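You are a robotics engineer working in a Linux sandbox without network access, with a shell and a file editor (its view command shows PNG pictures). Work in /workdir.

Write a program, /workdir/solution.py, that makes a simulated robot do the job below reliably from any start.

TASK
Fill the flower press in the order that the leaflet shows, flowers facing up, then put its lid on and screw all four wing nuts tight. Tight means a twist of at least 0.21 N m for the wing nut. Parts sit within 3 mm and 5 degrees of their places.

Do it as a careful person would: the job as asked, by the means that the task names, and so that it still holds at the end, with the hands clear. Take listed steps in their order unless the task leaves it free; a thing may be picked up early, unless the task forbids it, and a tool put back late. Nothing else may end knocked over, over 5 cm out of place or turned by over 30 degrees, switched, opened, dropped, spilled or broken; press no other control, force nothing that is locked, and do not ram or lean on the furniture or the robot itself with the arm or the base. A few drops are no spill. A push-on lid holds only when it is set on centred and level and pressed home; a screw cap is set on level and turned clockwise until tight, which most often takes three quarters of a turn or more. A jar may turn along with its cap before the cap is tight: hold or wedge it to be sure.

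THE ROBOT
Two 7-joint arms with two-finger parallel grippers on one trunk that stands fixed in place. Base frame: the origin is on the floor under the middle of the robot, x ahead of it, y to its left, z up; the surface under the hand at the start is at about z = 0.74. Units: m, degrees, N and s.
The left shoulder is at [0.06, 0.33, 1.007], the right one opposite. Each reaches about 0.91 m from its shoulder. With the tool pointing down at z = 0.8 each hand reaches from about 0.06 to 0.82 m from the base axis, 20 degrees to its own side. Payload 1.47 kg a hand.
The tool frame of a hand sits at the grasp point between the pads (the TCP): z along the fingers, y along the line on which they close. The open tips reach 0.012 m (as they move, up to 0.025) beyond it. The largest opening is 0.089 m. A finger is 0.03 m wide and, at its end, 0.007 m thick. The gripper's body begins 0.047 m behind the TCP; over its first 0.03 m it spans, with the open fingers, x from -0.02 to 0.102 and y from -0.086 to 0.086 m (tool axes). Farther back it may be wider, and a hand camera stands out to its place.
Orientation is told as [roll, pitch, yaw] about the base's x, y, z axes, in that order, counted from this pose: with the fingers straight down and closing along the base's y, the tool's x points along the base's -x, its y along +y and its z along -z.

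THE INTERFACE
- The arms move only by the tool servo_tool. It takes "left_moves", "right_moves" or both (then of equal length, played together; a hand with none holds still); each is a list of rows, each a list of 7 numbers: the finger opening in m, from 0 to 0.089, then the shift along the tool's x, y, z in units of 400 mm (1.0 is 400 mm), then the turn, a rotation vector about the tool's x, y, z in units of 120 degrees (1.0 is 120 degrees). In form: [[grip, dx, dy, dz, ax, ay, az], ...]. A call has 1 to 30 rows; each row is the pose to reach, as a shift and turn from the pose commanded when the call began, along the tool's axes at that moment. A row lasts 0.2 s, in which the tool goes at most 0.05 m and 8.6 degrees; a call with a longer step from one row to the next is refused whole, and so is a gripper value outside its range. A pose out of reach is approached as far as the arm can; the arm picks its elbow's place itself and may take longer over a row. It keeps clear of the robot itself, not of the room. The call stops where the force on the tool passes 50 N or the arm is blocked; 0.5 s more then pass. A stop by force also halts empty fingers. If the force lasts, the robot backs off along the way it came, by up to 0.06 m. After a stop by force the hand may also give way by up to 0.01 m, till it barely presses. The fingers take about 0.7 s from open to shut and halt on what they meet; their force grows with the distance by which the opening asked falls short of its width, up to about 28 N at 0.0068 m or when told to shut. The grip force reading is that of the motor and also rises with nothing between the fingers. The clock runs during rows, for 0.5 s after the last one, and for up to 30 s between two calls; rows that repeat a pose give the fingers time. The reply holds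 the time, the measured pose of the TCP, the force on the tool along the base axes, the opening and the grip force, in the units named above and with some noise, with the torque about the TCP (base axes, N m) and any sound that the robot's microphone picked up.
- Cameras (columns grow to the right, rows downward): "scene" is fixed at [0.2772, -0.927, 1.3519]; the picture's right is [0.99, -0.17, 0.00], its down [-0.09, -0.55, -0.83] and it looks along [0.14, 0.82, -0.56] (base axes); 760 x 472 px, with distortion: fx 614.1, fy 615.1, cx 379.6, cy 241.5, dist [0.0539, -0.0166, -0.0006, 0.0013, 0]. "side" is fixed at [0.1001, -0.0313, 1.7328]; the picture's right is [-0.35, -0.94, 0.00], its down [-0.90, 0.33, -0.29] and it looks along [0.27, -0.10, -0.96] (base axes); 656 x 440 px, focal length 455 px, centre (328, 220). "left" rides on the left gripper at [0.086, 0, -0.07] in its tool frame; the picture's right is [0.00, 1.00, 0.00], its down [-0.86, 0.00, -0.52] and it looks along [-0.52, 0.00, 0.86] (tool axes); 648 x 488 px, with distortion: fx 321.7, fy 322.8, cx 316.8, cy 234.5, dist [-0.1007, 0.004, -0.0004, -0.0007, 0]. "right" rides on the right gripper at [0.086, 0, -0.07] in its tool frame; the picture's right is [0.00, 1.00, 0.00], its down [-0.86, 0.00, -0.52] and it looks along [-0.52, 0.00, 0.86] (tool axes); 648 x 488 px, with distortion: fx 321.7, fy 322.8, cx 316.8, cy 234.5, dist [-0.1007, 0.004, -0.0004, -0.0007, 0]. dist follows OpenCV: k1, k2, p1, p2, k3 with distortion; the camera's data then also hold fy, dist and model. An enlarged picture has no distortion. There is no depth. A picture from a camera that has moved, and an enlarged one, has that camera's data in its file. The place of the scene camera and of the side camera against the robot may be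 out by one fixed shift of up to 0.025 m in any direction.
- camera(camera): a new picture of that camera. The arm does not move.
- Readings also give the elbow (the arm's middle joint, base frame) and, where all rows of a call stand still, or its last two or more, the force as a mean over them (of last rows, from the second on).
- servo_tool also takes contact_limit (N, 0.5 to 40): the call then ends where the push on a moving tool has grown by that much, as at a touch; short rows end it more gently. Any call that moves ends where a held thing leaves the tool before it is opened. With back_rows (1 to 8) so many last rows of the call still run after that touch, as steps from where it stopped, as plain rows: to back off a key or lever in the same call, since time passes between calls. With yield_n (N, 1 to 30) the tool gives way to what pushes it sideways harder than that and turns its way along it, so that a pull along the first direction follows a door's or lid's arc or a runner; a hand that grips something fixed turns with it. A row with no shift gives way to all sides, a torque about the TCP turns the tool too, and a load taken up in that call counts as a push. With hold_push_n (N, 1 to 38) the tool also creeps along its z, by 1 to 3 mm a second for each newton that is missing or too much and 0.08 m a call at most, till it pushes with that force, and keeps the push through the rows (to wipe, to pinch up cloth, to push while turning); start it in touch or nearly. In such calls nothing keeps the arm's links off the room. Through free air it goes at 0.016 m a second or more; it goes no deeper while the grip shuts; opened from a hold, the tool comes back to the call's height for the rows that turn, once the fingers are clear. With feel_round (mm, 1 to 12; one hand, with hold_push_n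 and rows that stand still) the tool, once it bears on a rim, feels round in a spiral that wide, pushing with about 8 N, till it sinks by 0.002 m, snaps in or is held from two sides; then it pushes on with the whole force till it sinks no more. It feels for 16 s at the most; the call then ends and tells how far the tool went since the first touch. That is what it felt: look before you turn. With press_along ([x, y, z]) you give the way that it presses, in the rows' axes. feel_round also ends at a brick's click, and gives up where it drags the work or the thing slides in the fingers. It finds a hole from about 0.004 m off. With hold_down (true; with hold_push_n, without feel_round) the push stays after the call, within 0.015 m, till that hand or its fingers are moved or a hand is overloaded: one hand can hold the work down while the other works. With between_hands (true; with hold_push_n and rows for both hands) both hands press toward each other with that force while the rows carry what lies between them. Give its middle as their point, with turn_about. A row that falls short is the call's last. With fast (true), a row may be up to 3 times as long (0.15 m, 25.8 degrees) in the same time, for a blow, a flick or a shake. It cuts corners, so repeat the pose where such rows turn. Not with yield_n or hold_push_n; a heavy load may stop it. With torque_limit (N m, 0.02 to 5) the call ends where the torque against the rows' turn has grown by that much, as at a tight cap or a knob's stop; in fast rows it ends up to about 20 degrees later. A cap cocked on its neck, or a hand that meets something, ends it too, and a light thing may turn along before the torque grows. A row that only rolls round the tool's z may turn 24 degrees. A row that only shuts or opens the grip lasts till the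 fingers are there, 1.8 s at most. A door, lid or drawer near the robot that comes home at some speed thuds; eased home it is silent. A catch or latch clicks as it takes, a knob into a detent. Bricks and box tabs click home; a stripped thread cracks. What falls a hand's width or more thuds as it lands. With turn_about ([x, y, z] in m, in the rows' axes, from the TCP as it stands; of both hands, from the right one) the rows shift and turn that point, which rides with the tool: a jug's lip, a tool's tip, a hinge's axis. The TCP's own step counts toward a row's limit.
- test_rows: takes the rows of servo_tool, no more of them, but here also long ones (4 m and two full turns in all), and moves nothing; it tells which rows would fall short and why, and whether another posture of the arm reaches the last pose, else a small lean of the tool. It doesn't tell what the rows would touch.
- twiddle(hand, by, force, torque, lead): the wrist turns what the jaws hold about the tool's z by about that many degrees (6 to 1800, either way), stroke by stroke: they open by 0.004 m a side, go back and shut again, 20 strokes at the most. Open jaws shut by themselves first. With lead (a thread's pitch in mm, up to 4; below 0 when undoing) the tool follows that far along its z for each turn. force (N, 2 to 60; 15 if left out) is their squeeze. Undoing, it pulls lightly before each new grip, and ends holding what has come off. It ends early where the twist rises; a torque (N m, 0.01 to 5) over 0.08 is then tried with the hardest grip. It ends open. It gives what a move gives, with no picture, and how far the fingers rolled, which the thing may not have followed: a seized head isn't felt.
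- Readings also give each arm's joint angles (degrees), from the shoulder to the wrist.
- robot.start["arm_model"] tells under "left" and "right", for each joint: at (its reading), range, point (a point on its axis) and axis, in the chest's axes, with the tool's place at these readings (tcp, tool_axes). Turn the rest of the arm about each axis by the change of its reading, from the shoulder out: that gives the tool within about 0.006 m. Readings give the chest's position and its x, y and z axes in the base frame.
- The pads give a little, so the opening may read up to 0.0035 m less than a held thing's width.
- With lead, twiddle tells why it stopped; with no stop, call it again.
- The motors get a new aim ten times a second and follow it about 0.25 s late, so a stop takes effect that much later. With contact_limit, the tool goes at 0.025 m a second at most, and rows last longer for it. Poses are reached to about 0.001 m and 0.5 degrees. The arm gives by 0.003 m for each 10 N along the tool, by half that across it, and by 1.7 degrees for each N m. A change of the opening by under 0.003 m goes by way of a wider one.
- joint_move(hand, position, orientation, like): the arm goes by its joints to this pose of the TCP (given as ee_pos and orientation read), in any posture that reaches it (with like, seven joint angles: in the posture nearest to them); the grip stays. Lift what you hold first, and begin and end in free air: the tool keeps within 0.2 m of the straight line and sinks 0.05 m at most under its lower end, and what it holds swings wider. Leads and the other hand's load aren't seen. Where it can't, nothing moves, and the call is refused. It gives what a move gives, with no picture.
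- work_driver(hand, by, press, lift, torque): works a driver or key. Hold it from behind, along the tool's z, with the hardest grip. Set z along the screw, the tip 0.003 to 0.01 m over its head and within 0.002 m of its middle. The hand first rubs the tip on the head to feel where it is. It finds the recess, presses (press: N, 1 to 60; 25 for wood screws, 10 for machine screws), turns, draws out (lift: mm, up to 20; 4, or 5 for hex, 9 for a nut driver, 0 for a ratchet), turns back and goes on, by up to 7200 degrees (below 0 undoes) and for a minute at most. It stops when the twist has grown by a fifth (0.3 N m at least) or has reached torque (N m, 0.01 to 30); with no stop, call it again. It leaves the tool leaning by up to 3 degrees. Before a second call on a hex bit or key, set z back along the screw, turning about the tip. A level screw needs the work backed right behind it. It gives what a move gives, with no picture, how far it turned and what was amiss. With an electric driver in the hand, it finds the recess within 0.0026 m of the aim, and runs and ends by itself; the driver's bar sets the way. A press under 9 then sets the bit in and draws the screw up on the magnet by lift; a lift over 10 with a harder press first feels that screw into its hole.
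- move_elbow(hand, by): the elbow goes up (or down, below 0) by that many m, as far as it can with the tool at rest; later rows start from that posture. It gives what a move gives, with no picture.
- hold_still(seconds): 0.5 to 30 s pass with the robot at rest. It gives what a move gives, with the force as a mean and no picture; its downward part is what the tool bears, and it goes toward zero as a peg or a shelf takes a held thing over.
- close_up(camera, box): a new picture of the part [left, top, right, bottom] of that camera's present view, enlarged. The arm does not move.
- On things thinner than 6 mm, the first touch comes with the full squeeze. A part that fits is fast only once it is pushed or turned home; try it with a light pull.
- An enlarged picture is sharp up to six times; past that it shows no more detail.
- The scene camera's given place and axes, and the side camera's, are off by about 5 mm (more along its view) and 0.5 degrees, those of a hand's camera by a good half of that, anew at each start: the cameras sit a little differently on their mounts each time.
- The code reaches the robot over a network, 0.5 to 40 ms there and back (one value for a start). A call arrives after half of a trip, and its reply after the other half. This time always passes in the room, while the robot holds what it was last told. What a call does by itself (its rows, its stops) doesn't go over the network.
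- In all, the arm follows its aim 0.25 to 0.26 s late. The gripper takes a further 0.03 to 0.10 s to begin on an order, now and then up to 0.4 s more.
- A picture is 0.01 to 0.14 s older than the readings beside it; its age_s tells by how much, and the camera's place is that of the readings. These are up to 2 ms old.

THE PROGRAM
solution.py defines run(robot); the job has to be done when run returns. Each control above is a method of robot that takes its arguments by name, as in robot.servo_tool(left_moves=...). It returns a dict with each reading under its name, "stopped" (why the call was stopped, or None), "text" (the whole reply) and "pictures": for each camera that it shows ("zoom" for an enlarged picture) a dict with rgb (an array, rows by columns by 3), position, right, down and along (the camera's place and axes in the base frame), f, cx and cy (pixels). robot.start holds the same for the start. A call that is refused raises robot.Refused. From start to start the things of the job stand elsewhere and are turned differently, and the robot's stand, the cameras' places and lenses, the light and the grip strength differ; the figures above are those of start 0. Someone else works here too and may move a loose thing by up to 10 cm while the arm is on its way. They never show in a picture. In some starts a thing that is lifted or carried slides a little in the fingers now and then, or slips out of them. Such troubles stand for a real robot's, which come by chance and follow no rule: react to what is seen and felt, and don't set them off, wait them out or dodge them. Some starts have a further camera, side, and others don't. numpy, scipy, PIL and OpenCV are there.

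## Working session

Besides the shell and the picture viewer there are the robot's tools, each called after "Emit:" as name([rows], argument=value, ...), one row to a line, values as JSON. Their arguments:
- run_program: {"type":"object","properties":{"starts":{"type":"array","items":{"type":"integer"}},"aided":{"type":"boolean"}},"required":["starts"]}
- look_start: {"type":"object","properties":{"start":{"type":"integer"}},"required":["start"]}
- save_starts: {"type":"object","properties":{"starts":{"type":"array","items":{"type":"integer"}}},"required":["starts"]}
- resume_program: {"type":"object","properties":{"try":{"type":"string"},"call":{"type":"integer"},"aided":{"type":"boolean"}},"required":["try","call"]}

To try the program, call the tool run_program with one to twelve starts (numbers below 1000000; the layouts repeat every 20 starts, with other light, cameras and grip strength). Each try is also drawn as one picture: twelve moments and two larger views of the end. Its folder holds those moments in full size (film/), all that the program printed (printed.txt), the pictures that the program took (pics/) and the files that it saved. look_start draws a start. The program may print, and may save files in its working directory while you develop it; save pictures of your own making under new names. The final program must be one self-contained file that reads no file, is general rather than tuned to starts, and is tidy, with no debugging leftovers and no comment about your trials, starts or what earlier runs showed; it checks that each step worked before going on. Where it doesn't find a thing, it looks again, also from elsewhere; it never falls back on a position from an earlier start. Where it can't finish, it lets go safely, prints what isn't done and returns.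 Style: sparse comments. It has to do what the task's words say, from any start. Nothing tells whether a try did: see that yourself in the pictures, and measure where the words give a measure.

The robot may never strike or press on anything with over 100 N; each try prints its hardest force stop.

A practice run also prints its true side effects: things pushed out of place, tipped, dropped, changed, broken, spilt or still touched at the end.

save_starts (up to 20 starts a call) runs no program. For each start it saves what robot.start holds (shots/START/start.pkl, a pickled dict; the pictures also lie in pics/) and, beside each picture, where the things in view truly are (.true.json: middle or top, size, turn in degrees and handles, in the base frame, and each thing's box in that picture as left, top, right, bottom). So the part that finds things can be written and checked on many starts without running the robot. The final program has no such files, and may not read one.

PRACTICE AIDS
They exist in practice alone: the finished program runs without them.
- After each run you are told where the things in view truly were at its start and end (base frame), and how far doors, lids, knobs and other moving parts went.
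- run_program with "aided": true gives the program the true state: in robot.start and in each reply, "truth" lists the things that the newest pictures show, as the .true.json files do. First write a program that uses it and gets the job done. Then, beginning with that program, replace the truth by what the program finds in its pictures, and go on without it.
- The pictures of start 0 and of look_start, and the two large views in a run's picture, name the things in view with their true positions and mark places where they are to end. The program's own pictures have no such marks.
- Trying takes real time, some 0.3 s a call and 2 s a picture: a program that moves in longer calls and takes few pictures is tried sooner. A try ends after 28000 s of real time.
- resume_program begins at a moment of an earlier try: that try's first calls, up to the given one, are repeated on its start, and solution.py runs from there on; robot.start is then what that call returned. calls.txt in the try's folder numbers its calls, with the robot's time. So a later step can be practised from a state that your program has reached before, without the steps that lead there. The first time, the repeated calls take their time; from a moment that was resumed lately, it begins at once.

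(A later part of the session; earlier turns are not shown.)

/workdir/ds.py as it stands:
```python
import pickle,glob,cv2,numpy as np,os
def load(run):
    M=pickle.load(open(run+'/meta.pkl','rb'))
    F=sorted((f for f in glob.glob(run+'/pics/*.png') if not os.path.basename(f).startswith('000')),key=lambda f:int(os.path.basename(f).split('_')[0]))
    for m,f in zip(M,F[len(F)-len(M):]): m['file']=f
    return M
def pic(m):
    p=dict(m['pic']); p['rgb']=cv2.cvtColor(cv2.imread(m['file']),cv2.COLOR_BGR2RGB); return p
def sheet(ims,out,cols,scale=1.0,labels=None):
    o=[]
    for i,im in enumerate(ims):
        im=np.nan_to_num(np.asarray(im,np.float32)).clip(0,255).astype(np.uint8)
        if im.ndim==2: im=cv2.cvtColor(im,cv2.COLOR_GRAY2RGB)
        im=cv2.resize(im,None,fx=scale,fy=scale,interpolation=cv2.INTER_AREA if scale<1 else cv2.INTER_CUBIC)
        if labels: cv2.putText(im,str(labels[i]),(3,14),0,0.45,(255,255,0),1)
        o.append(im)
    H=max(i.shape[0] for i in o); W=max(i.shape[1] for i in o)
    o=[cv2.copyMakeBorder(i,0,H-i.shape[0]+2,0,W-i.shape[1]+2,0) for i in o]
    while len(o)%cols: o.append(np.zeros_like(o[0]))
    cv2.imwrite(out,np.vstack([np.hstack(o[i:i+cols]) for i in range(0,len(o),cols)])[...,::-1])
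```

```bash
cd /workdir && cat src/c_job.py
```

```text
def hand_points(opening):
    """Points on the outside of a gripper, in its tool frame."""
    w = opening / 2
    layers = [(-0.015, 0.015, w, TIP), (-0.015, 0.015, w + FINGER, TIP), (-0.015, 0.015, w + 0.0135, 0.0145),
              (-0.015, 0.015, w + 0.018, -0.01), (-0.02, 0.02, 0.053 + 0.75 * w, -0.039), (-0.042, 0.042, 0.052, -0.06),
              (-0.04, 0.112, 0.03, -0.07), (-0.063, 0.112, 0.035, -0.09), (-0.06, 0.06, 0.06, -WRIST)]
    return np.array([(x, side * y, z) for back, front, y, z in layers for x in np.linspace(back, front, 7)
                     for side in (1, -1)])


def pinched(tool, thing, axis):
    """The pose of a thing in the hand, once the fingers have centred it and turned this axis of it to theirs."""
    held = tool.inverse() @ thing
    across = held.R @ axis
    return Pose(held.p * (1, 0, 1), swing(across, np.sign(across[1]) * Y) @ held.R)


def leaning(tool, toward, degrees):
    """A tool pose tipped about its finger tips, so that the wrist moves this way."""
    R = rot(np.cross(Z, toward), degrees) @ tool.R
    return Pose(tool @ (TIP * Z) - TIP * R[:, 2], R)


def tilt(pose):
    return np.degrees(np.arccos(np.clip(pose.R[2, 2], -1, 1)))


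def retry(step, *arguments, tries=3):
    for left in reversed(range(tries)):
        try:
            return step(*arguments)
        except Trouble:
            if not left:
                raise


class Job:
    def __init__(self, robot):
        self.robot = robot
        self.arms = self.right, self.left = Arm(robot, "right"), Arm(robot, "left")
        self.base = None
        self.stack = 0.0
        self.fetcher = {"card": self.left}
        self.holders, self.spots, self.clutter = [], [], None
        self.survey_offsets = itertools.cycle((0.02, 0.1, -0.04))
        self.grips = {}

    def other(self, arm):
        return self.left if arm is self.right else self.right

    def nearest(self, point):
        return min(self.arms, key=lambda arm: np.linalg.norm(point - arm.shoulder))

    def use(self, arm):
        self.other(arm).park()
        return arm

    def find_press(self):
        for arm in self.arms:
            arm.wake()
        for arm, x, y in (self.right, 0.33, -0.15), (self.right, 0.45, -0.05), (self.left, 0.38, 0.15):
            self.base = find_base(self.use(arm).look(vec(x + 0.17, y, TABLE), vec(x, y, 1.19), roll=30))
            if self.base:
                return
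        raise Trouble("the press was not found")

    def gauge(self, arm):
        """Calibrate a hand's camera on the base of the press, whose height is found by touch."""
        self.use(arm)
        centre, s = self.base.p, arm.side
        eyes = (-0.17, 0.03 * s, 0.27), (-0.02, 0.12 * s, 0.29), (0, 0, 0.26), (-0.03, -0.08 * s, 0.34)
        views = [arm.look(centre, centre + eye, 0.1, roll) for eye, roll in zip(eyes, (30, 110, 190, 260))]
        base = calibrate(views, self.base, 5)[1]
        above = Pose(base @ vec(-0.03, 0.03 * s, TIP + 0.008), down(180))
        if arm.reaches(above + 0.05 * Z):
            arm.travel(above, 0.9, opening=0)
            if not arm.touch(0.018):
                raise Trouble("the base of the press was not felt")
            base.p[2] = arm.pose.p[2] - TIP
            arm.move(arm.aim + 0.1 * Z)
        else:
            base.p[2] = centre[2]
        arm.correction, arm.base = calibrate(views, base, 0.2)
        arm.balance, self.base = colour_balance(views, arm.base), arm.base

    def read_order(self):
        arm, centre = self.use(self.right), self.base.p
        for eye in (-0.08, 0, 0.36), (-0.05, -0.08, 0.32), (-0.14, 0.06, 0.4):
            order = read_leaflet(arm.look(centre + (0.29, 0, 0.12), centre + eye, roll=30), arm.base)
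            if order:
                return [kind for flower in order for kind in ("card", flower)]
        raise Trouble("the leaflet could not be read")

    def overhead(self, arm):
        """A picture of the press from straight above, by which its place is brought up to date."""
        view = self.use(arm).look(arm.base.p, arm.base.p + 0.27 * Z, 0.1)
        base, agreed = locate(view, arm.base, BOLT_TIPS, 0.004, 2.5, 0.0004)
        if agreed > 0.5:
            shift = arm.base.inverse() @ base
            for each in self.arms:
                each.base = each.base @ shift
        return view

    # The sheets

    def find_sheet(self, kind, count):
        """The arm on whose side this kind of sheet stands, and the pose of the farthest of them."""
        first = self.fetcher.get(kind, self.right)
        for arm in first, self.other(first):
            area, sheets = self.use(arm).base.slid(0, 0.26 * arm.side, z=-PLATE), []
            for eye in (-0.22, 0, 0.37), (-0.17, 0.06 * arm.side, 0.37), (-0.26, -0.04 * arm.side, 0.35):
                view = arm.look(area @ vec(-0.04, 0, 0.06), area @ vec(*eye), 0.19, roll=45)
                found = [pose for name, pose in find_sheets(view, area, (0.16, 0.15, 0)) if name == kind]
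                sheets = max(sheets, found, key=len)
                if len(sheets) >= count:
                    break
            if sheets:
                self.fetcher[kind] = arm
                return arm, max(sheets, key=lambda pose: pose.p[0])
        raise Trouble(f"no {kind} stands in a holder")

    def take_sheet(self, kind, count):
        """Pinch a standing sheet by its outer edge and lift it; the arm, and the sheet's pose in the hand."""
        arm, sheet = self.find_sheet(kind, count)
        s = arm.side
        slant = 22 if arm.base.p[1] * s > 0 else 8
        R = sheet.R @ rot(Z, -s * slant) @ np.array([X, s * Z, -s * Y]).T
        grasp = Pose(sheet @ vec(0, s * (SHEET_HALF - 0.012), 0) - TIP * R[:, 2], R)
        arm.fly(Pose(grasp.p * (1, 1, 0) + HIGH * Z, R), (-35, 20, 10, 115, 50, 100, -142))
        arm.move(grasp + 0.075 * Z, opening=0.026)
        arm.move(grasp, step=0.005, rest=1, contact_limit=6)
        arm.grip(0)
        arm.check_grip(0.0005, 0.005)
        held = pinched(arm.pose, sheet, Z)
        self.holders.append(sheet.p[:2])
        arm.move(arm.aim + 0.03 * Z, step=0.01)
        arm.move(arm.aim + 0.12 * Z)
        return arm, held

    def see_in_hand(self, arm, held, thickness):
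        watcher = self.other(arm)
        frame = watcher.base @ arm.base.inverse() @ arm.pose
        face = (frame @ held).slid(0, 0, z=thickness / 2)
        for eye in (-0.05, -0.14 * arm.side, 0.25), (-0.12, -0.1 * arm.side, 0.24):
            view = watcher.look(face.p, face.p + eye, 0.11, roll=60)
            seen, agreed = locate(view, scan(view, face, SHEET, (0.03, 0.02, 24), 0.002, any_edge)[0][1], SHEET, 0.003, 3)
            if agreed > 0.6:
                return frame.inverse() @ seen.slid(0, 0, z=-thickness / 2)
        raise Trouble("the sheet is not seen in the hand")

    def lay_sheet(self, arm, held, thickness):
        """Set the sheet's far edge down between the bolts, then lower the near edge on one finger."""
        s = arm.side
        hinge = arm.base.slid(0, -s * (SHEET_HALF - 0.002), z=self.stack)
        tilted = hinge @ Pose(R=rot(X, 25 * s)) @ Pose((0, s * SHEET_HALF, thickness / 2))
        clear = s * 0.007 * Y
        hover = (tilted + clear + 0.04 * Z) @ held.inverse()
        arm.move(hover + 0.1 * Z, hover)
        tool = tilted @ self.see_in_hand(arm, held, thickness).inverse()
        arm.move(tool + clear + 0.04 * Z)
        arm.move(tool + clear + 0.005 * Z, step=0.005, contact_limit=4)
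        arm.move(tool + 0.003 * Z, step=0.003)
        arm.move(tool, step=0.002)
        self.lower_edge(arm, hinge, thickness)
        arm.move(arm.aim + s * 0.01 * Y, step=0.002)
        arm.move(arm.aim + vec(0, s * 0.01, 0.03), step=0.015)
        arm.move(arm.aim + 0.12 * Z)

    def lower_edge(self, arm, hinge, thickness):
        s, start = arm.side, arm.aim.R
        pointing = hinge.R @ rot(X, 50 * s) @ (-s * Y)
        turn = turn_of(start.T @ np.array([hinge.R[:, 0], np.cross(pointing, hinge.R[:, 0]), pointing]).T)
        last = np.degrees(max(0.0097 - self.stack, 0.0037) / (2 * SHEET_HALF))
        lower, steps = -np.sign(start[2, 1]), []
        along, reach, _ = rot(X, -25 * s) @ (hinge.inverse() @ (arm.aim @ (TIP * Z)))
        overlap = 2 * SHEET_HALF - s * reach
        for k in np.linspace(0, 1, 13)[1:]:
            R = start @ rot(turn, min(1, 1.5 * k) * np.linalg.norm(turn))
            edge = hinge @ (rot(X, s * (25 + (last - 25) * k)) @ vec(along, 2 * s * SHEET_HALF, 0))
            opening = thickness + (0.018 - thickness) * min(1, 2 * k)
            tip = edge + unit(R[:, 2] * (0, 1, 1)) * (overlap + (0.003 - overlap) * k)
            steps.append((Pose(tip - R @ vec(0, lower * opening / 2, TIP), R), opening))
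        arm.play(steps)

    def see_top(self, arm, kind):
        """The pose of the top sheet against its place."""
        view = self.overhead(arm)
        place = arm.base.slid(0, 0, z=self.stack)
        sheet, agreed = locate(view, place, SHEET, 0.006, 6, 0.0005)
        if agreed < 0.35 or kind_of(view, sheet) != kind:
            raise Trouble(f"the {kind} does not lie face up in the press")
        off = place.inverse() @ sheet
        if np.linalg.norm(off.p) > 0.0033 or abs(off.yaw) > 5:
            raise Trouble(f"the {kind} lies off its place")
        return off

    def add_sheet(self, kind, count):
        thickness = CARD if kind == "card" else BLOTTER
        arm, held = retry(self.take_sheet, kind, count)
        self.lay_sheet(arm, held, thickness)
        self.stack += thickness
        self.see_top(self.other(arm), kind)

    # The lid

    def overviews(self, back):
        for arm, y in (self.left, 0.28), (self.driver, 0), (self.right, -0.28):
            area = arm.base.slid(-0.025, y)
            yield arm, area, self.use(arm).look(area.p, area @ vec(-back, 0, 0.4))

    def find_lid(self):
        for back in 0.02, 0.12:
            for arm, area, view in self.overviews(back):
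                lid = find_lid(view, area, (0.22, 0.26), arm.base)
                if lid:
                    return lid
        raise Trouble("the lid was not found")

    def lid_plan(self, lid):
        """An arm, and a pose of its hand on the lid that reaches both the lid and the press."""
        for lean, arm, flip in itertools.product((0, 8, -8, 15, -15, 22, -22), self.arms, (90, -90)):
            grip = leaning(Pose((0, 0, TIP + 0.003 + 0.015 * np.sin(np.radians(abs(lean)))), down(flip)), Y, lean)
            for place in (arm.base.slid(0, 0, turn, self.stack + PLATE) for turn in (0, 180)):
                if arm.reaches((lid + 0.05 * Z) @ grip) and arm.reaches((place + 0.04 * Z) @ grip):
                    return arm, grip, place
        raise Trouble("the lid is out of reach")

    def take_lid(self):
        rough = self.find_lid()
        arm = self.use(self.lid_plan(rough)[0])
        area = Pose(vec(*rough.p[:2], arm.base.p[2]), arm.base.R)
        lid = find_lid(arm.look(area.p, area.p + 0.27 * Z, 0.11), area, (0.02, 0.02), arm.base)
        if not lid:
            raise Trouble("the lid is no longer where it was")
        arm, grip, place = self.lid_plan(lid)
        self.use(arm).travel(lid @ grip + 0.035 * Z, 0.93, opening=0.045)
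        arm.move(lid @ grip, step=0.005, rest=1, contact_limit=6)
        arm.grip(0)
        arm.check_grip(0.013, 0.02)
        held = pinched(arm.pose, lid, X)
        arm.move(arm.aim + 0.02 * Z, step=0.008)
        return arm, held, place

    def lower_lid(self, arm, held, place):
        for doubt in 0.0025, 0, 0:
            arm.travel((place + 0.035 * Z) @ held.inverse(), 0.85, rest=2)
            seen, agreed = follow_slide(arm.picture(), arm.pose, held, HELD_LID)
            if agreed > 0.45 and np.linalg.norm(seen.p - held.p) > doubt:
                held = seen
            arm.settle((place + (BOLT_HEIGHT - self.stack + 0.003) * Z) @ held.inverse())
            arm.touch(BOLT_HEIGHT - self.stack + 0.006, 5, 0.002)
            if (arm.pose @ held).p[2] > place.p[2] + 0.003:
                arm.press(10, [(arm.aim, 0)] * 15)
            arm.check_grip(0.013, 0.02)
            if (arm.pose @ held).p[2] < place.p[2] + 0.003:
                return
        raise Trouble("the lid does not go over the bolts")

    def add_lid(self):
        self.overhead(self.driver)
        arm, held, place = retry(self.take_lid)
        self.lower_lid(arm, held, place)
        arm.grip(0.045)
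        arm.move(arm.aim + 0.08 * Z)

    # The nuts

    def survey(self, back):
        """Note where nuts may be, the likeliest first, and all else that stands on the board."""
        found, clutter = [], []
        for _, area, view in self.overviews(back):
            spots, warm = warm_spots(view, area.slid(0, 0, z=-0.003), (0.18, 0.18))
            found += spots
            clutter.append(warm[np.abs(self.base.inverse() @ warm).max(1) > 0.08, :2])
        self.spots, self.clutter = [], np.concatenate(clutter)
        for _, spot in sorted(found, key=lambda pair: -pair[0]):
            on_holder = (np.abs(self.holders - spot[:2]) < (0.013, 0.028)).all(1).any()
            on_press = np.abs(self.base.inverse() @ spot).max() < 0.082
            if not (on_holder or on_press or any(np.linalg.norm(spot - other) < 0.015 for other in self.spots)):
                self.spots.append(spot)

    def fits(self, arm, tool, opening, nut):
        """Whether the hand reaches this pose without touching anything but the nut."""
        points = tool @ hand_points(opening)
        x, y, z = (arm.base.inverse() @ points).T
        others = self.clutter[np.linalg.norm(self.clutter - (nut @ NUT_MIDDLE)[:2], axis=1) > 0.02]
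        ground = np.max([np.where((abs(x + 0.01) < 0.151) & (abs(y) < 0.401), -PLATE, -PLATE - BOARD),
                         np.where(KDTree(others).query(points[:, :2])[0] < 0.002, 0.004, -1),
                         np.where((np.maximum(abs(x), abs(y)) < 0.076) & (np.minimum(abs(x), abs(y)) > 0.043), 0, -1),
                         np.where(np.maximum(abs(x), abs(y)) < 0.0685, 0.027, -1),
                         np.where((abs(x) < 0.012) & (abs(y) < 0.058), 0.043, -1),
                         np.where(np.hypot(abs(x) - BOLT_AT, abs(y) - BOLT_AT) < 0.018, 0.05, -1),
                         (x - 0.155) * 1.38 - PLATE - BOARD], 0)
        return arm.reaches(tool) and arm.reaches(tool + 0.05 * Z) and (z > ground).all()

    def see_nut(self, arm, spot):
        toward = unit((arm.shoulder - spot) * (1, 1, 0))
        views = [self.use(arm).look(spot, spot + 0.26 * Z, 0.04)]
        views.append(arm.look(spot, spot + 0.22 * Z + 0.14 * rot(Z, 60 * arm.side) @ toward, 0.035))
        nut, match = fit_nut(views, spot)
        if match < 0.63:
            raise Trouble("no nut is seen where one was expected")
        if tilt(nut) < 6:
            nut = Pose(nut @ NUT_MIDDLE - NUT_MIDDLE, rot(Z, nut.yaw))
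            ground = arm.base.p[2] - PLATE - vec(0, BOARD)
            nut.p[2] = min(ground, key=lambda z: abs(z - nut.p[2]))
        return nut

    def free_spots(self, nut):
        grid = [self.base @ vec(x, y, -PLATE) for x in np.arange(-0.13, 0.1, 0.02) for y in np.arange(-0.36, 0.37, 0.02)]
        others = self.clutter[np.linalg.norm(self.clutter - (nut @ NUT_MIDDLE)[:2], axis=1) > 0.02]
        room = KDTree(others).query(np.array(grid)[:, :2])[0]
        away = np.linalg.norm((grid - self.driver.shoulder)[:, :2], axis=1)
        return sorted(np.array(grid)[(room > 0.04) & (away > 0.42) & (away < 0.64)], key=lambda p: np.linalg.norm(p - nut.p))

    def nut_moves(self, nut, relocate):
        """Ways to take a nut, the best first: (arm, tool pose, opening, poses to put it down in or None)."""
        driver, arms = self.driver, sorted(self.arms, key=lambda arm: np.linalg.norm(nut.p - arm.shoulder))
        if tilt(nut) < 45:
            grasps = [nut @ Pose((0, 0, TIP + 0.0098), down(flip + off)) for off in (0, 10, -10) for flip in (0, 180)]
            for tool in grasps * (not relocate):
                yield driver, tool, 0.011, None
            places = [Pose(spot, rot(Z, heading(spot - driver.shoulder) + turn))
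                      for spot in self.free_spots(nut) for turn in (90, -90, 45, -135, 135, -45)]
            for lean, arm, tool in itertools.product((0, 4, 8, 14, 20, 26), arms, grasps):
                yield arm, leaning(tool + 0.001 * Z, arm.shoulder - nut.p, lean), 0.011, places
            return
        wings = unit(nut.R[:, 2] * (1, 1, 0))
        level = Pose(nut @ vec(0, 0, 0.0124), rot(Z, heading(wings)))
        turned = swing(nut.R[:, 2], wings) @ nut.R
        if tilt(nut) < 100 and wings @ unit((driver.shoulder - nut.p) * (1, 1, 0)) > 0.8:
            R = rot(Y, 50) @ DOWN
            tool = level @ Pose(-R @ vec(-0.0115, 0, TIP - 0.0035), R)
            standing = level.R @ rot(Y, -68) @ level.R.T @ turned
            floor = nut.p[2] - 0.0063
            yield driver, tool, 0.046, [Pose(vec(*level.p[:2], floor + 0.0028), standing)]
        places = [Pose(spot + 0.0068 * Z, rot(Z, heading(driver.shoulder - spot) - heading(wings)) @ turned)
                  for spot in self.free_spots(nut)]
        for arm, shift, flip in itertools.product(arms, (0.01, 0, -0.01), (0, 180)):
            yield arm, level @ Pose((shift, 0, TIP - 0.0025), down(flip)), 0.046, places

    def nut_plan(self, nut, relocate):
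        for arm, tool, opening, places in self.nut_moves(nut, relocate):
            if self.fits(arm, tool, opening, nut):
                if places is None:
                    return arm, tool, opening, None
                held = pinched(tool, nut, Y if tilt(nut) < 45 else X)
                for place in places:
                    if self.fits(arm, place @ held.inverse() + 0.001 * Z, opening, nut):
                        return arm, tool, opening, place
        raise Trouble("a nut lies where no hand can take it")

    def take_nut(self):
        """Bring a nut upright into the driving hand, by way of a free spot if need be; its pose in the hand and before."""
        if not self.spots:
            self.survey(next(self.survey_offsets))
        if not self.spots:
            raise Trouble("no further nut was found")
        spot = self.spots.pop(0)
        for _ in range(4):
            seer = self.driver if self.driver.reaches(Pose(spot + 0.08 * Z, down(180))) else self.nearest(spot)
            nut = self.see_nut(seer, spot)
            arm, tool, opening, place = self.nut_plan(nut, seer is not self.driver)
            self.use(arm).travel(tool + 0.02 * Z, 0.9, opening=opening)
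            arm.move(tool + 0.003 * Z, step=0.005, contact_limit=6)
            arm.settle(tool, 0.001, 3, step=0.003)
            arm.grip(0)
            arm.check_grip(0.001, 0.005 if tilt(nut) < 45 else 0.033)
            held = pinched(arm.pose, nut, Y if tilt(nut) < 45 else X)
            self.clutter = self.clutter[np.linalg.norm(self.clutter - (nut @ NUT_MIDDLE)[:2], axis=1) > 0.02]
            arm.move(arm.aim + 0.02 * Z, step=0.008)
            if place is None:
                return held, nut
            spot = self.put_nut(arm, held, place, opening)
        raise Trouble("the nut could not be stood upright")

    def put_nut(self, arm, held, place, opening):
        tool = place @ held.inverse()
        arm.travel(tool + 0.011 * Z, 0.85)
        arm.touch(0.014, 2)
        arm.grip(opening)
        arm.move(arm.aim + 0.03 * Z, step=0.008)
        return place @ NUT_MIDDLE

    def roll(self, start, degrees, opening, rate=22.5):
        """Steps that turn the hand clockwise; a shut hand follows the thread."""
        lead = PITCH / 360 * (opening == 0)
        return [(start.slid(0, 0, turn, lead * turn), opening)
                for turn in np.linspace(0, degrees, int(np.ceil(abs(degrees) / rate)) + 1)[1:]]

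    def start_nut(self, held, bolt):
        """Set the held nut on a bolt and turn it; whether the thread has drawn it down."""
        arm = self.driver
        R = down(heading(bolt - arm.shoulder) + 180 * arm.side + 140)
        above = Pose(bolt + 0.003 * Z - R @ held.p, R)
        arm.travel(above + 0.008 * Z, 0.85)
        for _ in range(2):
            arm.settle(above, 0.0006, step=0.004, contact_limit=6)
            if not arm.touch(0.007):
                return False
            arm.press(4)
            first = arm.pose.p[2]
            if (arm.pose @ held).p[2] < bolt[2] - 0.0008:
                break
        arm.press(4, self.roll(arm.aim, 280, 0, 14), torque_limit=0.15)
        arm.check_grip(0.001, 0.005)
        return first - arm.pose.p[2] > 0.0003

    def stroke(self, corner, degrees, torque, rate):
        """Take a new grip on a nut and turn it; the turn made, and whether the twist was met."""
        arm = self.driver
        grip = Pose(self.grips[corner].p, arm.aim.R)
        steps = [(arm.aim, 0.038), (grip, 0.038)]
        if arm.last_joint * arm.side - degrees < -140:
            steps += self.roll(grip, -180, 0.038)
        grip = steps[-1][0]
        arm.play(steps + [(grip, 0)] + self.roll(grip, degrees, 0, rate), torque_limit=torque)
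        turned = (grip.yaw - arm.pose.yaw + 20) % 360 - 20
        self.grips[corner] = grip.slid(0, 0, turned, PITCH * turned / 360)
        arm.check_grip(0.001, 0.005)
        return turned, bool(arm.stopped)

    def turn_nut(self, corner, torque, degrees, rate, strokes):
        """Turn a nut until it resists with this twist; the turn made, or None if it never did."""
        arm, total = self.driver, 0.0
        grip = min((self.grips[corner].slid(0, 0, turn) for turn in (0, 180)),
                   key=lambda grip: (not arm.reaches(grip), abs(arm.twist(grip) - arm.twist(arm.aim, arm.last_joint))))
        arm.travel(grip + 0.008 * Z, grip.p[2] + 0.035, opening=0.03)
        arm.move(grip, step=0.004, contact_limit=6)
        for _ in range(strokes):
            turned, met = self.stroke(corner, degrees, torque, rate)
            total += turned
            if met:
                break
        arm.grip(0.03)
        arm.move(arm.aim + 0.035 * Z)
        return total if met else None

    def seat_nut(self, corner):
        arm = self.driver
        self.overhead(arm)
        held, origin = retry(self.take_nut, tries=12)
        bolt = arm.base @ vec(*np.multiply(corner, BOLT_AT), BOLT_HEIGHT)
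        if not self.start_nut(held, bolt):
            self.spots.insert(0, self.put_nut(arm, held, origin, 0.011))
            raise Trouble("a nut does not take the thread")
        self.grips[corner] = Pose(bolt + (TIP + 0.009) * Z, down(arm.pose.yaw + 180))
        arm.grip(0.03)
        arm.move(arm.aim + 0.01 * Z, rest=1)

    def tighten(self):
        """Bring the nuts to bear, then tighten them crosswise until a round leaves them all as they were."""
        for torque, degrees, rate in [(0.07, 180, 12), (TORQUE, 90, 5)] + [(TORQUE, 50, 3)] * 3:
            turns = [self.turn_nut(corner, torque, degrees, rate, 12) for corner in CORNERS]
            if None in turns:
                raise Trouble("a nut does not get tight")
            if max(turns) < 25 and torque == TORQUE:
                return

    def do(self):
        self.find_press()
        self.driver = self.nearest(self.base.p)
        for arm in self.driver, self.other(self.driver):
            self.gauge(arm)
        order = self.read_order()
        for k, kind in enumerate(order):
            self.add_sheet(kind, order[k:].count(kind))
        self.add_lid()
        for corner in CORNERS:
            retry(self.seat_nut, corner, tries=4)
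            self.turn_nut(corner, 0.1, 180, 22.5, 8)
        self.tighten()
        for arm in self.arms:
            arm.park()


def run(robot):
    job = Job(robot)
    try:
        job.do()
    except (Trouble, robot.Refused) as trouble:
        print("Not done:", trouble)
```

```bash
cd /workdir && cat build.sh dev/hooks.py dev/opts.py dev/spy.py dev/r1.py ed.py; ls runs | tail -20; ls runs/021_start46 | head -20
```

```text
#!/bin/bash
cd /workdir
if [ "$1" = final ]; then cat src/a_core.py src/b_vision.py src/c_job.py > solution.py
else cat src/a_core.py src/b_vision.py src/c_job.py dev/hooks.py dev/opts.py ${1:+dev/$1.py} dev/spy.py > solution.py; fi
python3 -m pyflakes solution.py 2>/dev/null | head; python3 -c "import ast;ast.parse(open('solution.py').read())"


# ---- dev hooks
import pickle, time
np.set_printoptions(precision=4, suppress=True, linewidth=220)
LOG = open('log.txt', 'w')
def log(*a): print(*a, file=LOG, flush=True)
class Spy:
    def __init__(s, robot):
        s.r = robot; s.start = robot.start; s.Refused = robot.Refused; s.n = 0; s.tag = ''; s.meta = []; s.last = robot.start
        s.truth = robot.start.get('truth', [])
    def __getattr__(s, name):
        f = getattr(s.r, name)
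        def call(**kw):
            try: r = f(**kw)
            except s.Refused as e:
                log('REFUSED', name, str(e)[:200]); raise
            s.n += 1; s.last = {**s.last, **r}
            ex = [l for l in r['text'].split('\n') if not l.startswith(('time', 'left_', 'right_', 'chest', 'left joints', 'right joints', 'stopped')) and 'times;' not in l and l]
            if name in ('close_up', 'camera'): ex = []
            if r.get('stopped') or ex: log('  #%d t%.0f' % (s.n, s.last['time']), (r.get('stopped') or '')[:60], str(ex)[:250] if ex else '')
            if r.get('pictures'):
                s.truth = r.get('truth', [])
                for k, p in r['pictures'].items():
                    s.meta.append(dict(n=s.n, tag=s.tag, key=k, cam=kw.get('camera'), pic={a: b for a, b in p.items() if a != 'rgb'}, reply={a: b for a, b in s.last.items() if a not in ('pictures', 'text', 'arm_model')}, fresh='time' in r))
                pickle.dump(s.meta, open('meta.pkl', 'wb'))
            return r
        return call
    def q(s, n): return np.round(s.last[n + '_joint angles']).astype(int)
def things(truth, word): return [t for t in truth if word in t['name']]
QUIET = ('other', 'do', 'nearest', 'use', 'overviews', 'fits', 'free_spots', 'nut_moves', 'roll', 'stroke', 'lower_edge', 'lid_plan')
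LOUD = ('calibrate', 'fit_nut', 'follow_slide')
MAIN = None
PEEK = ('start_nut', 'put_nut')

# ---- dev spy: wraps Job methods for logging
import traceback, functools
_run = run
SP = [None]
def fmt(v):
    if isinstance(v, Pose): return 'P(%.1f,%.1f,%.1f|%s)' % (*v.p * 1000, ','.join('%.1f' % a for a in turn_of(v.R)))
    if isinstance(v, Arm): return v.name
    if isinstance(v, View): return 'view'
    if isinstance(v, (tuple, list)): return '(' + ' '.join(map(fmt, v)) + ')'
    if isinstance(v, (float, np.floating)): return '%.4g' % v
    return str(v)
def tline(word, origin=None):
    S = SP[0]
    o = np.zeros(3) if origin is None else origin
    return ' | '.join('%s %d,%d,%d y%d t%d' % (t['name'].split()[0][:4] if 'blot' in t['name'] else t['name'].split()[-1][:4], *np.round((vec(*t['centre']) - o) * 1000), t['yaw'], t['tilt']) for t in S.truth if word(t))
def stack():
    S = SP[0]; b = things(S.truth, 'base')
    if b:
        c = vec(*b[0]['centre']); c[2] = 0.757
        log('   TRUTH', b[0]['centre'], b[0]['yaw'], tline(lambda t: np.hypot(*(vec(*t['centre']) - c)[:2]) < 0.09 and 'board' not in t['name'] and 'base' not in t['name'], c))
DEPTH = [0]
def wrapm(cls, name, after=None, tag=True):
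    f = getattr(cls, name) if cls else globals()[name]
    @functools.wraps(f)
    def g(*a, **k):
        S = SP[0]; old = S.tag
        if cls and tag: S.tag = name
        DEPTH[0] += 1
        try: r = f(*a, **k)
        except Trouble as e:
            log('TROUBLE in', name, e, 'q', S.q('left'), S.q('right')); raise
        finally: S.tag = old; DEPTH[0] -= 1
        log(' ' * DEPTH[0] + '#%d t%.0f' % (S.n, S.last['time']), name, fmt(a[1:] if cls else ()), '->', fmt(r))
        if after: after(*a)
        return r
    setattr(cls, name, g) if cls else globals().__setitem__(name, g)
for n in [n for n in vars(Job) if not n.startswith('_') and callable(getattr(Job, n)) and n not in QUIET]:
    wrapm(Job, n, (lambda *a: stack()) if n in ('see_top', 'see_in_hand') else (lambda *a: log('   TRUTH', tline(lambda t: 'nut' in t['name']))) if n == 'see_nut' else (lambda s, *a: log('   spots', np.round(np.array(s.spots)[:, :2] * 1000).astype(int).tolist() if s.spots else [])) if n == 'survey' else None)
def peek(name):
    f = getattr(Job, name)
    def g(s, *a, **k):
        S = SP[0]
        if AIDED[0]:
            old = S.tag; S.tag = 'peek_' + name; arm = a[0] if isinstance(a[0], Arm) else s.driver
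            S.camera(camera=arm.name); S.tag = old
            held = [v for v in a if isinstance(v, Pose)]
            if held:
                e = arm.pose @ held[0]; lid = 'lid' in name; p = e @ (vec(0, 0, 0.0035) if lid else NUT_MIDDLE)
                log('   HELD', name, 'yaw %.0f tilt %.0f:' % (e.yaw, tilt(e)), tline(lambda t: ('lid' if lid else 'nut') in t['name'] and np.linalg.norm(t['centre'] - p) < 0.05, p))
            else: stack()
        return f(s, *a, **k)
    setattr(Job, name, g)
AIDED = [False]
for n in PEEK: peek(n)
_press = Arm.press
def press(s, force, *a, **k):
    z = s.pose.p[2]; f = s.force; _press(s, force, *a, **k); log('     press z %.1f -> %.1f' % (1000 * z, 1000 * s.pose.p[2]), 'xy', s.pose.p[:2], 'F', f, s.force, 'M', s.moment)
Arm.press = press
_stroke = Job.stroke
def stroke(s, *a, **k):
    r = _stroke(s, *a, **k); A = s.driver; log('        stroke %.0f %s' % r, np.round(A.pose.p * 1000, 1), 'F', A.force, 'Mz', A.moment[2], 'q7', A.last_joint, 'w %.1f' % (A.width * 1000)); return r
Job.stroke = stroke
for n in LOUD: wrapm(None, n)
_fly, _settle = Arm.fly, Arm.settle
def fly(s, goal, posture):
    _fly(s, goal, posture); log('     fly', s.name, 't%.0f' % SP[0].last['time'], SP[0].q(s.name), 'err %.1f' % (1000 * np.linalg.norm(s.pose.p - goal.p)))
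def settle(s, goal, *a, **k):
    n = SP[0].n; _settle(s, goal, *a, **k); log('     settle', SP[0].n - n, np.round((s.pose.p - goal.p) * 1000, 1), SP[0].q(s.name), 'F', s.force)
Arm.fly, Arm.settle = fly, settle
def run(robot):
    t0 = time.time(); S = SP[0] = Spy(robot); AIDED[0] = 'truth' in robot.start
    try: (MAIN or _run)(S)
    except Exception: log(traceback.format_exc()); print('EXC', traceback.format_exc()[-300:])
    log('END t%.0f real %.0f calls %d' % (S.last['time'], time.time() - t0, S.n))
def MAIN(S):
    J=Job(S); A=J.right
    log(fmt(A.pose), S.q('right'), S.last['text'][:900])
    S.hold_still(seconds=3); A.read(S.last); log(fmt(A.pose), S.q('right'))
def sub(path, old, new):
    s=open(path).read(); assert s.count(old)==1,(path,old,s.count(old)); open(path,'w').write(s.replace(old,new))
def cut(path, a, b, new):
    s=open(path).read(); i=s.index(a); j=s.index(b,i) if b else len(s); open(path,'w').write(s[:i]+new+s[j:])
A,B,C='/workdir/src/a_core.py','/workdir/src/b_vision.py','/workdir/src/c_job.py'
016_start0
017_start0
017_start1
017_start8
018_start20
018_start22
018_start30
018_start31
018_start33
018_start37
019_start37
020_start22
021_start41
021_start46
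021_start47
021_start48
021_start49
021_start50
021_start54
021_start56
calls.txt
film
film.png
log.txt
meta.pkl
pics
printed.txt
solution.py
```

```bash
cd /workdir && cat mock.py dev/fake.py show.py tv.py
```

```text
import pickle,sys,json,glob,numpy as np,os,runpy
from scipy.spatial.transform import Rotation as Rot
D=np.diag([-1.,1,-1])
class Refused(Exception): pass
class Mock:
    Refused=Refused
    def __init__(s,k):
        s.start=pickle.load(open(f'/workdir/shots/{k}/start.pkl','rb')); s.t=0
        th={}
        for f in glob.glob(f'/workdir/shots/{k}/pics/*.true.json'):
            for t in json.load(open(f))['things']: th[(t['name'],tuple(t['centre']))]=t
        s.start['truth']=list(th.values()); s.st={}
        for n in ('left','right'): s.st[n]=[np.array(s.start[n+'_ee_pos']),D.copy(),0.089,s.start[n+'_joint angles'][-1]]
    def reply(s,pics=None):
        r=dict(s.start); r['time']=s.t; r['pictures']=pics or {}; r['text']=''
        for n,(p,R,w,q7) in s.st.items():
            r[n+'_ee_pos']=p; r[n+'_orientation']=Rot.from_matrix(R@D).as_euler('xyz',degrees=True); r[n+'_width']=max(w,0.0028); r[n+'_joint angles']=[0]*6+[q7]
        return r
    def servo_tool(s,**kw):
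        for n in s.st:
            rows=kw.get(n+'_moves')
            if rows:
                assert 1<=len(rows)<=30; p0,R0,_,q7=s.st[n]; p,R=p0,R0; sg=1 if n=='left' else -1
                az=lambda p,R: np.degrees(np.arctan2(*(p-0.247*R[:,2]-[0.06,0.33*sg,0])[1::-1]))
                for r in rows:
                    assert 0<=r[0]<=0.089
                    p1=p0+R0@np.array(r[1:4])*0.4; R1=R0@Rot.from_rotvec(np.radians(r[4:])*120).as_matrix()
                    rv=np.degrees(Rot.from_matrix(R.T@R1).as_rotvec())
                    assert np.linalg.norm(p1-p)<0.0501 and (np.linalg.norm(rv)<8.6 or (np.linalg.norm(rv[:2])<0.01 and abs(rv[2])<24)),(p1-p,rv)
                    q7-=sg*(rv[2]+az(p1,R1)-az(p,R)); p,R=p1,R1; s.t+=0.2
                s.st[n]=[p,R,r[0],q7]
        s.t+=0.5; r=s.reply()
        if kw.get('contact_limit')==3 or 'torque_limit' in kw: r['stopped']='touch'
        return r
    def camera(s,camera):
        p=dict(s.start['pictures'][camera]); P,R=s.st[camera][:2]; p['position']=P+R@[.086,0,-.07]; p['right'],p['down'],p['along']=R[:,1],R@[-.856,0,-.517],R@[-.517,0,.856]
        return dict(stopped=None,text='',truth=s.start['truth'],pictures={camera:p})
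    def close_up(s,camera,box):
        assert 0<=box[0]<box[2]<=648 and 0<=box[1]<box[3]<=488,box
        return dict(stopped=None,text='',truth=s.start['truth'],pictures={'zoom':s.start['pictures'][camera]})
    def joint_move(s,hand,position,orientation,like):
        s.st[hand][:2]=np.array(position),Rot.from_euler('xyz',orientation,degrees=True).as_matrix()@D; s.st[hand][3]=like[-1]; s.t+=3; return s.reply()
    def hold_still(s,seconds): s.t+=seconds; return s.reply()
if __name__=='__main__':
    os.makedirs('/tmp/mock',exist_ok=True); os.chdir('/tmp/mock')
    for k in sys.argv[1:]:
        G={}; exec(compile(open('/workdir/solution.py').read(),'/workdir/solution.py','exec'),G); M=Mock(int(k)); G['M']=M
        exec(open('/workdir/dev/fake.py').read(),G); G['run'](M)
TT=M.start['truth']; _C=vec(*things(TT,'base')[0]['centre']); _C[2]=0.757
find_base=lambda v: Pose(_C)
calibrate=lambda v,b,d: (Pose(),Pose(_C))
read_leaflet=lambda v,b: ('pansy','fern','marigold')
find_sheets=lambda v,a,s: [(t['name'].split()[0].replace('corrugated','card'),Pose(t['centre'],STANDING.R)) for t in TT if t['tilt']>80 and 'nut' not in t['name']]
locate=lambda v,g,*a: (g,1.0)
kind_of=lambda v,s: 'card'
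_kind=[None]; _st=Job.see_top
def _see_top(s,arm,kind): _kind[0]=kind; r=_st(s,arm,kind); _n[0]+=1; return r.slid(0.002*(_n[0]==1),-0.002*(_n[0]==3))
_n=[9]; Job.see_top=_see_top; kind_of=lambda v,s:_kind[0]
refine=lambda v,p,*a:(p,1.0)
_l=things(TT,'lid')[0]; find_lid=lambda *a: Pose((*_l['centre'][:2],.757),rot(Z,_l['yaw']+90))
def _nut(t):
    R=rot(Z,t['yaw'])
    if t['tilt']>45: R=min((R@rot(Z,f)@rot(X,t['tilt']) for f in (0,180)),key=lambda R:R[0,2])
    return Pose(vec(*t['centre'])-R@NUT_MIDDLE,R)
_N=[_nut(t) for t in things(TT,'nut')]
def _disc(p,r): g=np.mgrid[-r:r+1,-r:r+1].reshape(2,-1).T; g=g[np.hypot(*g.T)<=r]; return p+np.c_[g,0*g[:,0]]/1000
def _box(p,a,b): g=np.mgrid[-a:a+1:2,-b:b+1:2].reshape(2,-1).T; return p+np.c_[g,0*g[:,0]]/1000
_H=[_box(_C+(x,y,0),10,25) for x,y in [(-.12,.325),(-.045,.325),(.03,.325),(.0345,-.175),(-.0405,-.315),(-.1155,-.19)]]+[_box(_C,76,76)]
_flip=[0]
def warm_spots(v,plane,*a): return [(0.9,n@NUT_MIDDLE) for n in _N],np.concatenate([_disc(n@NUT_MIDDLE,12) for n in _N]+_H)
colour_balance=lambda *a:1.0
follow_slide=lambda v,t,h,s:(h,1.0)
scan=lambda v,p,*a:[(1,p)]
def fit_nut(v,spot): n=min(_N,key=lambda n:np.linalg.norm(n.p-spot)); _L[0]=n; return n,0.9
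_L=[0]
_pn=Job.put_nut
def _put(s,arm,held,place,o):
    _N.remove(_L[0]); _N.append(Pose(place.p*(1,1,0)+(0,0,.748),rot(Z,place.yaw)) if tilt(place)<45 else place); return _pn(s,arm,held,place,o)
Job.put_nut=_put
Arm.check_grip=lambda *a:None
_sn=Job.start_nut
def _start(s,*a): _sn(s,*a); _N.remove(_L[0]); return True
Job.start_nut=_start
import sys; from ds import *
run,tags,cols,scale=sys.argv[1],sys.argv[2].split(','),int(sys.argv[3]),float(sys.argv[4])
M=[m for r in run.split(',') for m in load('runs/'+r) if m['tag'] in tags]
if len(sys.argv)>5: M=eval('M[%s]'%sys.argv[5])
sheet([pic(m)['rgb'] for m in M],'v/a.png',cols,scale,['%s %d'%(m['tag'],m['n']) for m in M])
import sys,time,glob; sys.path.insert(0,'/workdir')
from ds import *
src=open('/workdir/src/a_core.py').read()+open('/workdir/src/b_vision.py').read()
exec(compile(src,'src','exec'))
np.set_printoptions(precision=2,suppress=True,linewidth=200)
RUNS=['/workdir/runs/013_start8']+['/workdir/runs/014_start%d'%s for s in (1,4,5,6,7,12,15,18,19)]
def truth(M):
    T={}
    for m in M:
        for t in m['reply']['truth']: T[(t['name'],tuple(t['centre']))]=t
    return list(T.values())
def base_of(M):
    C=np.array([t for t in truth(M) if 'base' in t['name']][0]['centre']); C[2]=0.757; return C
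def draw(V,shape,col=(255,0,255),im=None):
    im=V.rgb.copy() if im is None else im
    for a,b in V.project(shape[:,:2]): cv2.line(im,tuple(int(v*16) for v in a),tuple(int(v*16) for v in b),col,1,cv2.LINE_8,4)
    return im
CAL=pickle.load(open('/workdir/cal.pkl','rb')) if os.path.exists('/workdir/cal.pkl') else {}
def view(r,m): return View(pic(m),Pose(*CAL[r,m['cam']]))
C2=pickle.load(open('/workdir/cal2.pkl','rb')) if os.path.exists('/workdir/cal2.pkl') else {}
def view(r,m): c=C2[r,m['cam']]; return View(pic(m),Pose(*c[:2]),c[2])
def basep(r,cam='right'): return Pose(*C2[r,cam][3:])
```

```bash
cd /workdir && for s in 48; do echo == $s; sed -n '/add_lid/,$p' runs/021_start$s/log.txt | grep -v "stroke \|settle\|press z\|fly " | cut -c1-230 | head -90; done
```

```text
== 48
#230 t430 add_lid () -> None
 #232 t435 overhead (right) -> view
  #245 t457 survey (0.02) -> None
   spots [[304, 85], [564, -271], [366, -12], [472, -518], [275, -1], [275, -177], [275, -357], [275, 183], [275, -297], [275, -250], [274, -535], [274, -575], [274, -594], [275, -494], [275, -437]]
   #249 t463 fit_nut () -> (P(302.9,89.3,750.8|121.0,72.4,-40.7) 0.5959)
TROUBLE in see_nut no nut is seen where one was expected q [-25 -18  -3 119  -1  79 -57] [ 16 -23  52 147  15  31 -90]
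TROUBLE in take_nut no nut is seen where one was expected q [-25 -18  -3 119  -1  79 -57] [ 16 -23  52 147  15  31 -90]
   #253 t472 fit_nut () -> (P(566.6,-271.3,748.8|0.9,-1.9,40.8) 0.8019)
  #253 t472 see_nut (right [ 0.5639 -0.2712  0.7544]) -> P(566.4,-271.5,748.4|0.0,0.0,40.8)
   TRUTH nut 365,-10,756 y85 t0 | nut 298,85,745 y101 t119 | nut 566,-272,756 y-139 t0 | nut 473,-520,756 y-65 t0
  #253 t472 nut_plan (P(566.4,-271.5,748.4|0.0,0.0,40.8) False) -> (right P(566.4,-271.5,782.4|62.7,-168.7,-0.0) 0.011 None)
 #258 t487 take_nut () -> (P(-0.5,0.0,34.0|0.0,-179.9,0.0) P(566.4,-271.5,748.4|0.0,0.0,40.8))
   HELD start_nut yaw 41 tilt 0: nut -1,0,0 y-139 t1
  #268 t504 stopped in row 7 (right hand): the force on the tool changed 
 #270 t511 start_nut (P(-0.5,0.0,34.0|0.0,-179.9,0.0) [ 0.427  -0.187   0.7884]) -> True
#272 t513 seat_nut ((-1 -1)) -> None
#284 t562 turn_nut ((-1 -1) 0.1 180 22.5 8) -> None
 #286 t568 overhead (right) -> view
   #290 t573 fit_nut () -> (P(365.2,-9.4,748.8|1.2,-1.2,85.6) 0.7934)
  #290 t573 see_nut (right [ 0.3657 -0.0122  0.7535]) -> P(365.2,-9.6,748.4|0.0,0.0,85.6)
   TRUTH nut 365,-10,756 y85 t0 | nut 298,85,745 y101 t119 | nut 426,-187,790 y-120 t0 | nut 473,-520,756 y-65 t0
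  #290 t573 nut_plan (P(365.2,-9.6,748.4|0.0,0.0,85.6) False) -> (right P(365.2,-9.6,782.4|122.3,-132.1,-0.0) 0.011 None)
 #297 t590 take_nut () -> (P(-0.9,0.0,33.9|-0.0,-179.9,0.0) P(365.2,-9.6,748.4|0.0,0.0,85.6))
   HELD start_nut yaw 86 tilt 0: nut -1,0,0 y86 t0
  #302 t601 stopped in row 8 (right hand): the force on the tool changed 
 #304 t607 start_nut (P(-0.9,0.0,33.9|-0.0,-179.9,0.0) [ 0.5331 -0.0812  0.7884]) -> True
#307 t612 seat_nut ((1 1)) -> None
#319 t660 turn_nut ((1 1) 0.1 180 22.5 8) -> None
 #321 t666 overhead (right) -> view
   #325 t671 fit_nut () -> (P(473.0,-518.9,749.2|4.3,-1.2,114.1) 0.788)
  #325 t671 see_nut (right [ 0.4725 -0.5181  0.7544]) -> P(473.3,-519.3,748.4|0.0,0.0,114.1)
   TRUTH nut 532,-82,790 y68 t0 | nut 298,85,745 y101 t119 | nut 426,-188,790 y-119 t0 | nut 473,-520,756 y-65 t0
  #325 t671 nut_plan (P(473.3,-519.3,748.4|0.0,0.0,114.1) False) -> (right P(473.3,-519.3,782.4|151.1,-97.9,0.0) 0.011 None)
 #330 t683 take_nut () -> (P(-0.1,-0.0,33.7|-0.0,-180.0,0.0) P(473.3,-519.3,748.4|0.0,0.0,114.1))
   HELD start_nut yaw 114 tilt 0: nut 0,0,1 y-66 t1
  #338 t698 stopped in row 8 (right hand): the force on the tool changed 
 #340 t704 start_nut (P(-0.1,-0.0,33.7|-0.0,-180.0,0.0) [ 0.5322 -0.1877  0.7884]) -> True
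#342 t706 seat_nut ((1 -1)) -> None
#354 t754 turn_nut ((1 -1) 0.1 180 22.5 8) -> None
 #356 t760 overhead (right) -> view
   #360 t766 fit_nut () -> (P(260.5,-51.6,765.2|125.2,116.9,44.7) 0.3517)
TROUBLE in see_nut no nut is seen where one was expected q [-24 -18  -3 119  -1  79 -57] [  69  -18   -1  144  -16   51 -100]
TROUBLE in take_nut no nut is seen where one was expected q [-24 -18  -3 119  -1  79 -57] [  69  -18   -1  144  -16   51 -100]
   #364 t773 fit_nut () -> (P(239.0,-187.8,768.9|35.3,-136.4,-31.4) 0.4118)
TROUBLE in see_nut no nut is seen where one was expected q [-24 -18  -3 119  -1  79 -57] [  65  -31   -5  154  -20   68 -112]
TROUBLE in take_nut no nut is seen where one was expected q [-24 -18  -3 119  -1  79 -57] [  65  -31   -5  154  -20   68 -112]
   #368 t781 fit_nut () -> (P(235.5,-352.2,757.1|24.3,48.0,89.5) 0.3682)
TROUBLE in see_nut no nut is seen where one was expected q [-24 -18  -3 119  -1  79 -57] [  46  -40  -20  157  -27   78 -104]
TROUBLE in take_nut no nut is seen where one was expected q [-24 -18  -3 119  -1  79 -57] [  46  -40  -20  157  -27   78 -104]
   #372 t790 fit_nut () -> (P(259.8,172.3,726.6|43.7,62.8,38.2) 0.2541)
TROUBLE in see_nut no nut is seen where one was expected q [-24 -18  -3 119  -1  79 -57] [ 50  -7  22 145 -39  17 -16]
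TROUBLE in take_nut no nut is seen where one was expected q [-24 -18  -3 119  -1  79 -57] [ 50  -7  22 145 -39  17 -16]
   #376 t798 fit_nut () -> (P(256.6,-293.6,755.4|81.2,114.1,50.5) 0.3287)
TROUBLE in see_nut no nut is seen where one was expected q [-24 -18  -3 119  -1  79 -57] [  63  -41  -22  156  -28   79 -104]
TROUBLE in take_nut no nut is seen where one was expected q [-24 -18  -3 119  -1  79 -57] [  63  -41  -22  156  -28   79 -104]
   #380 t805 fit_nut () -> (P(229.5,-257.3,776.5|33.5,43.5,112.3) 0.3931)
TROUBLE in see_nut no nut is seen where one was expected q [-24 -18  -3 119  -1  79 -57] [  69  -39  -18  156  -26   76 -105]
TROUBLE in take_nut no nut is seen where one was expected q [-24 -18  -3 119  -1  79 -57] [  69  -39  -18  156  -26   76 -105]
   #384 t814 fit_nut () -> (P(267.9,-531.9,755.1|86.0,101.1,27.5) 0.3828)
TROUBLE in see_nut no nut is seen where one was expected q [-24 -18  -3 119  -1  79 -57] [ 41 -48 -54 146 -48  86 -85]
TROUBLE in take_nut no nut is seen where one was expected q [-24 -18  -3 119  -1  79 -57] [ 41 -48 -54 146 -48  86 -85]
   #388 t822 fit_nut () -> (P(275.7,-549.3,729.9|-28.6,-36.3,124.2) 0.3804)
TROUBLE in see_nut no nut is seen where one was expected q [-24 -18  -3 119  -1  79 -57] [ 41 -47 -60 142 -51  86 -83]
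TROUBLE in take_nut no nut is seen where one was expected q [-24 -18  -3 119  -1  79 -57] [ 41 -47 -60 142 -51  86 -83]
   #392 t830 fit_nut () -> (P(244.1,-566.1,756.1|-35.4,-16.4,57.3) 0.4359)
TROUBLE in see_nut no nut is seen where one was expected q [-24 -18  -3 119  -1  79 -57] [ 40 -48 -62 140 -52  85 -83]
TROUBLE in take_nut no nut is seen where one was expected q [-24 -18  -3 119  -1  79 -57] [ 40 -48 -62 140 -52  85 -83]
   #396 t838 fit_nut () -> (P(263.2,-473.5,762.0|112.2,60.6,23.5) 0.3581)
TROUBLE in see_nut no nut is seen where one was expected q [-24 -18  -3 119  -1  79 -57] [ 44 -49 -50 149 -46  87 -86]
TROUBLE in take_nut no nut is seen where one was expected q [-24 -18  -3 119  -1  79 -57] [ 44 -49 -50 149 -46  87 -86]
   #400 t847 fit_nut () -> (P(270.8,-436.6,759.7|102.2,107.8,17.0) 0.3689)
TROUBLE in see_nut no nut is seen where one was expected q [-24 -18  -3 119  -1  79 -57] [ 51 -49 -44 153 -41  87 -89]
TROUBLE in take_nut no nut is seen where one was expected q [-24 -18  -3 119  -1  79 -57] [ 51 -49 -44 153 -41  87 -89]
  #412 t872 survey (0.1) -> None
   spots [[303, 84], [273, -340], [274, -160], [274, -280], [274, -202], [274, -245], [273, -374], [273, -409], [273, -455], [272, -581], [273, -543], [273, -492], [275, 197], [275, 172]]
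   #416 t878 fit_nut () -> (P(305.7,87.3,750.0|-98.5,-96.5,62.1) 0.7551)
  #416 t878 see_nut (right [0.3025 0.0839 0.7535]) -> P(305.7,87.3,750.0|-98.5,-96.5,62.1)
   TRUTH nut 532,-82,790 y68 t0 | nut 298,85,745 y101 t119 | nut 426,-188,790 y-119 t0 | nut 532,-188,790 y-123 t0
TROUBLE in nut_plan a nut lies where no hand can take it q [-26 -18  -2 119   0  79 -58] [ 15 -24  52 147  17  31 -92]
TROUBLE in take_nut a nut lies where no hand can take it q [-26 -18  -2 119   0  79 -58] [ 15 -24  52 147  17  31 -92]
TROUBLE in seat_nut a nut lies where no hand can take it q [-26 -18  -2 119   0  79 -58] [ 15 -24  52 147  17  31 -92]
 #418 t887 overhead (right) -> view
   #422 t892 fit_nut () -> (P(242.1,-324.3,758.3|114.5,-2.4,11.0) 0.3565)
TROUBLE in see_nut no nut is seen where one was expected q [-26 -18  -2 119   0  79 -58] [   1  -43   25  159    0   71 -131]
TROUBLE in take_nut no nut is seen where one was expected q [-26 -18  -2 119   0  79 -58] [   1  -43   25  159    0   71 -131]
   #426 t899 fit_nut () -> (P(251.0,-175.0,772.6|92.2,91.5,40.8) 0.3364)
TROUBLE in see_nut no nut is seen where one was expected q [-26 -18  -2 119   0  79 -58] [  19  -40   40  153    8   65 -137]
TROUBLE in take_nut no nut is seen where one was expected q [-26 -18  -2 119   0  79 -58] [  19  -40   40  153    8   65 -137]
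   #430 t906 fit_nut () -> (P(241.8,-275.0,779.2|94.1,106.6,34.7) 0.3349)
TROUBLE in see_nut no nut is seen where one was expected q [-26 -18  -2 119   0  79 -58] [  10  -44   31  158    3   70 -135]
```

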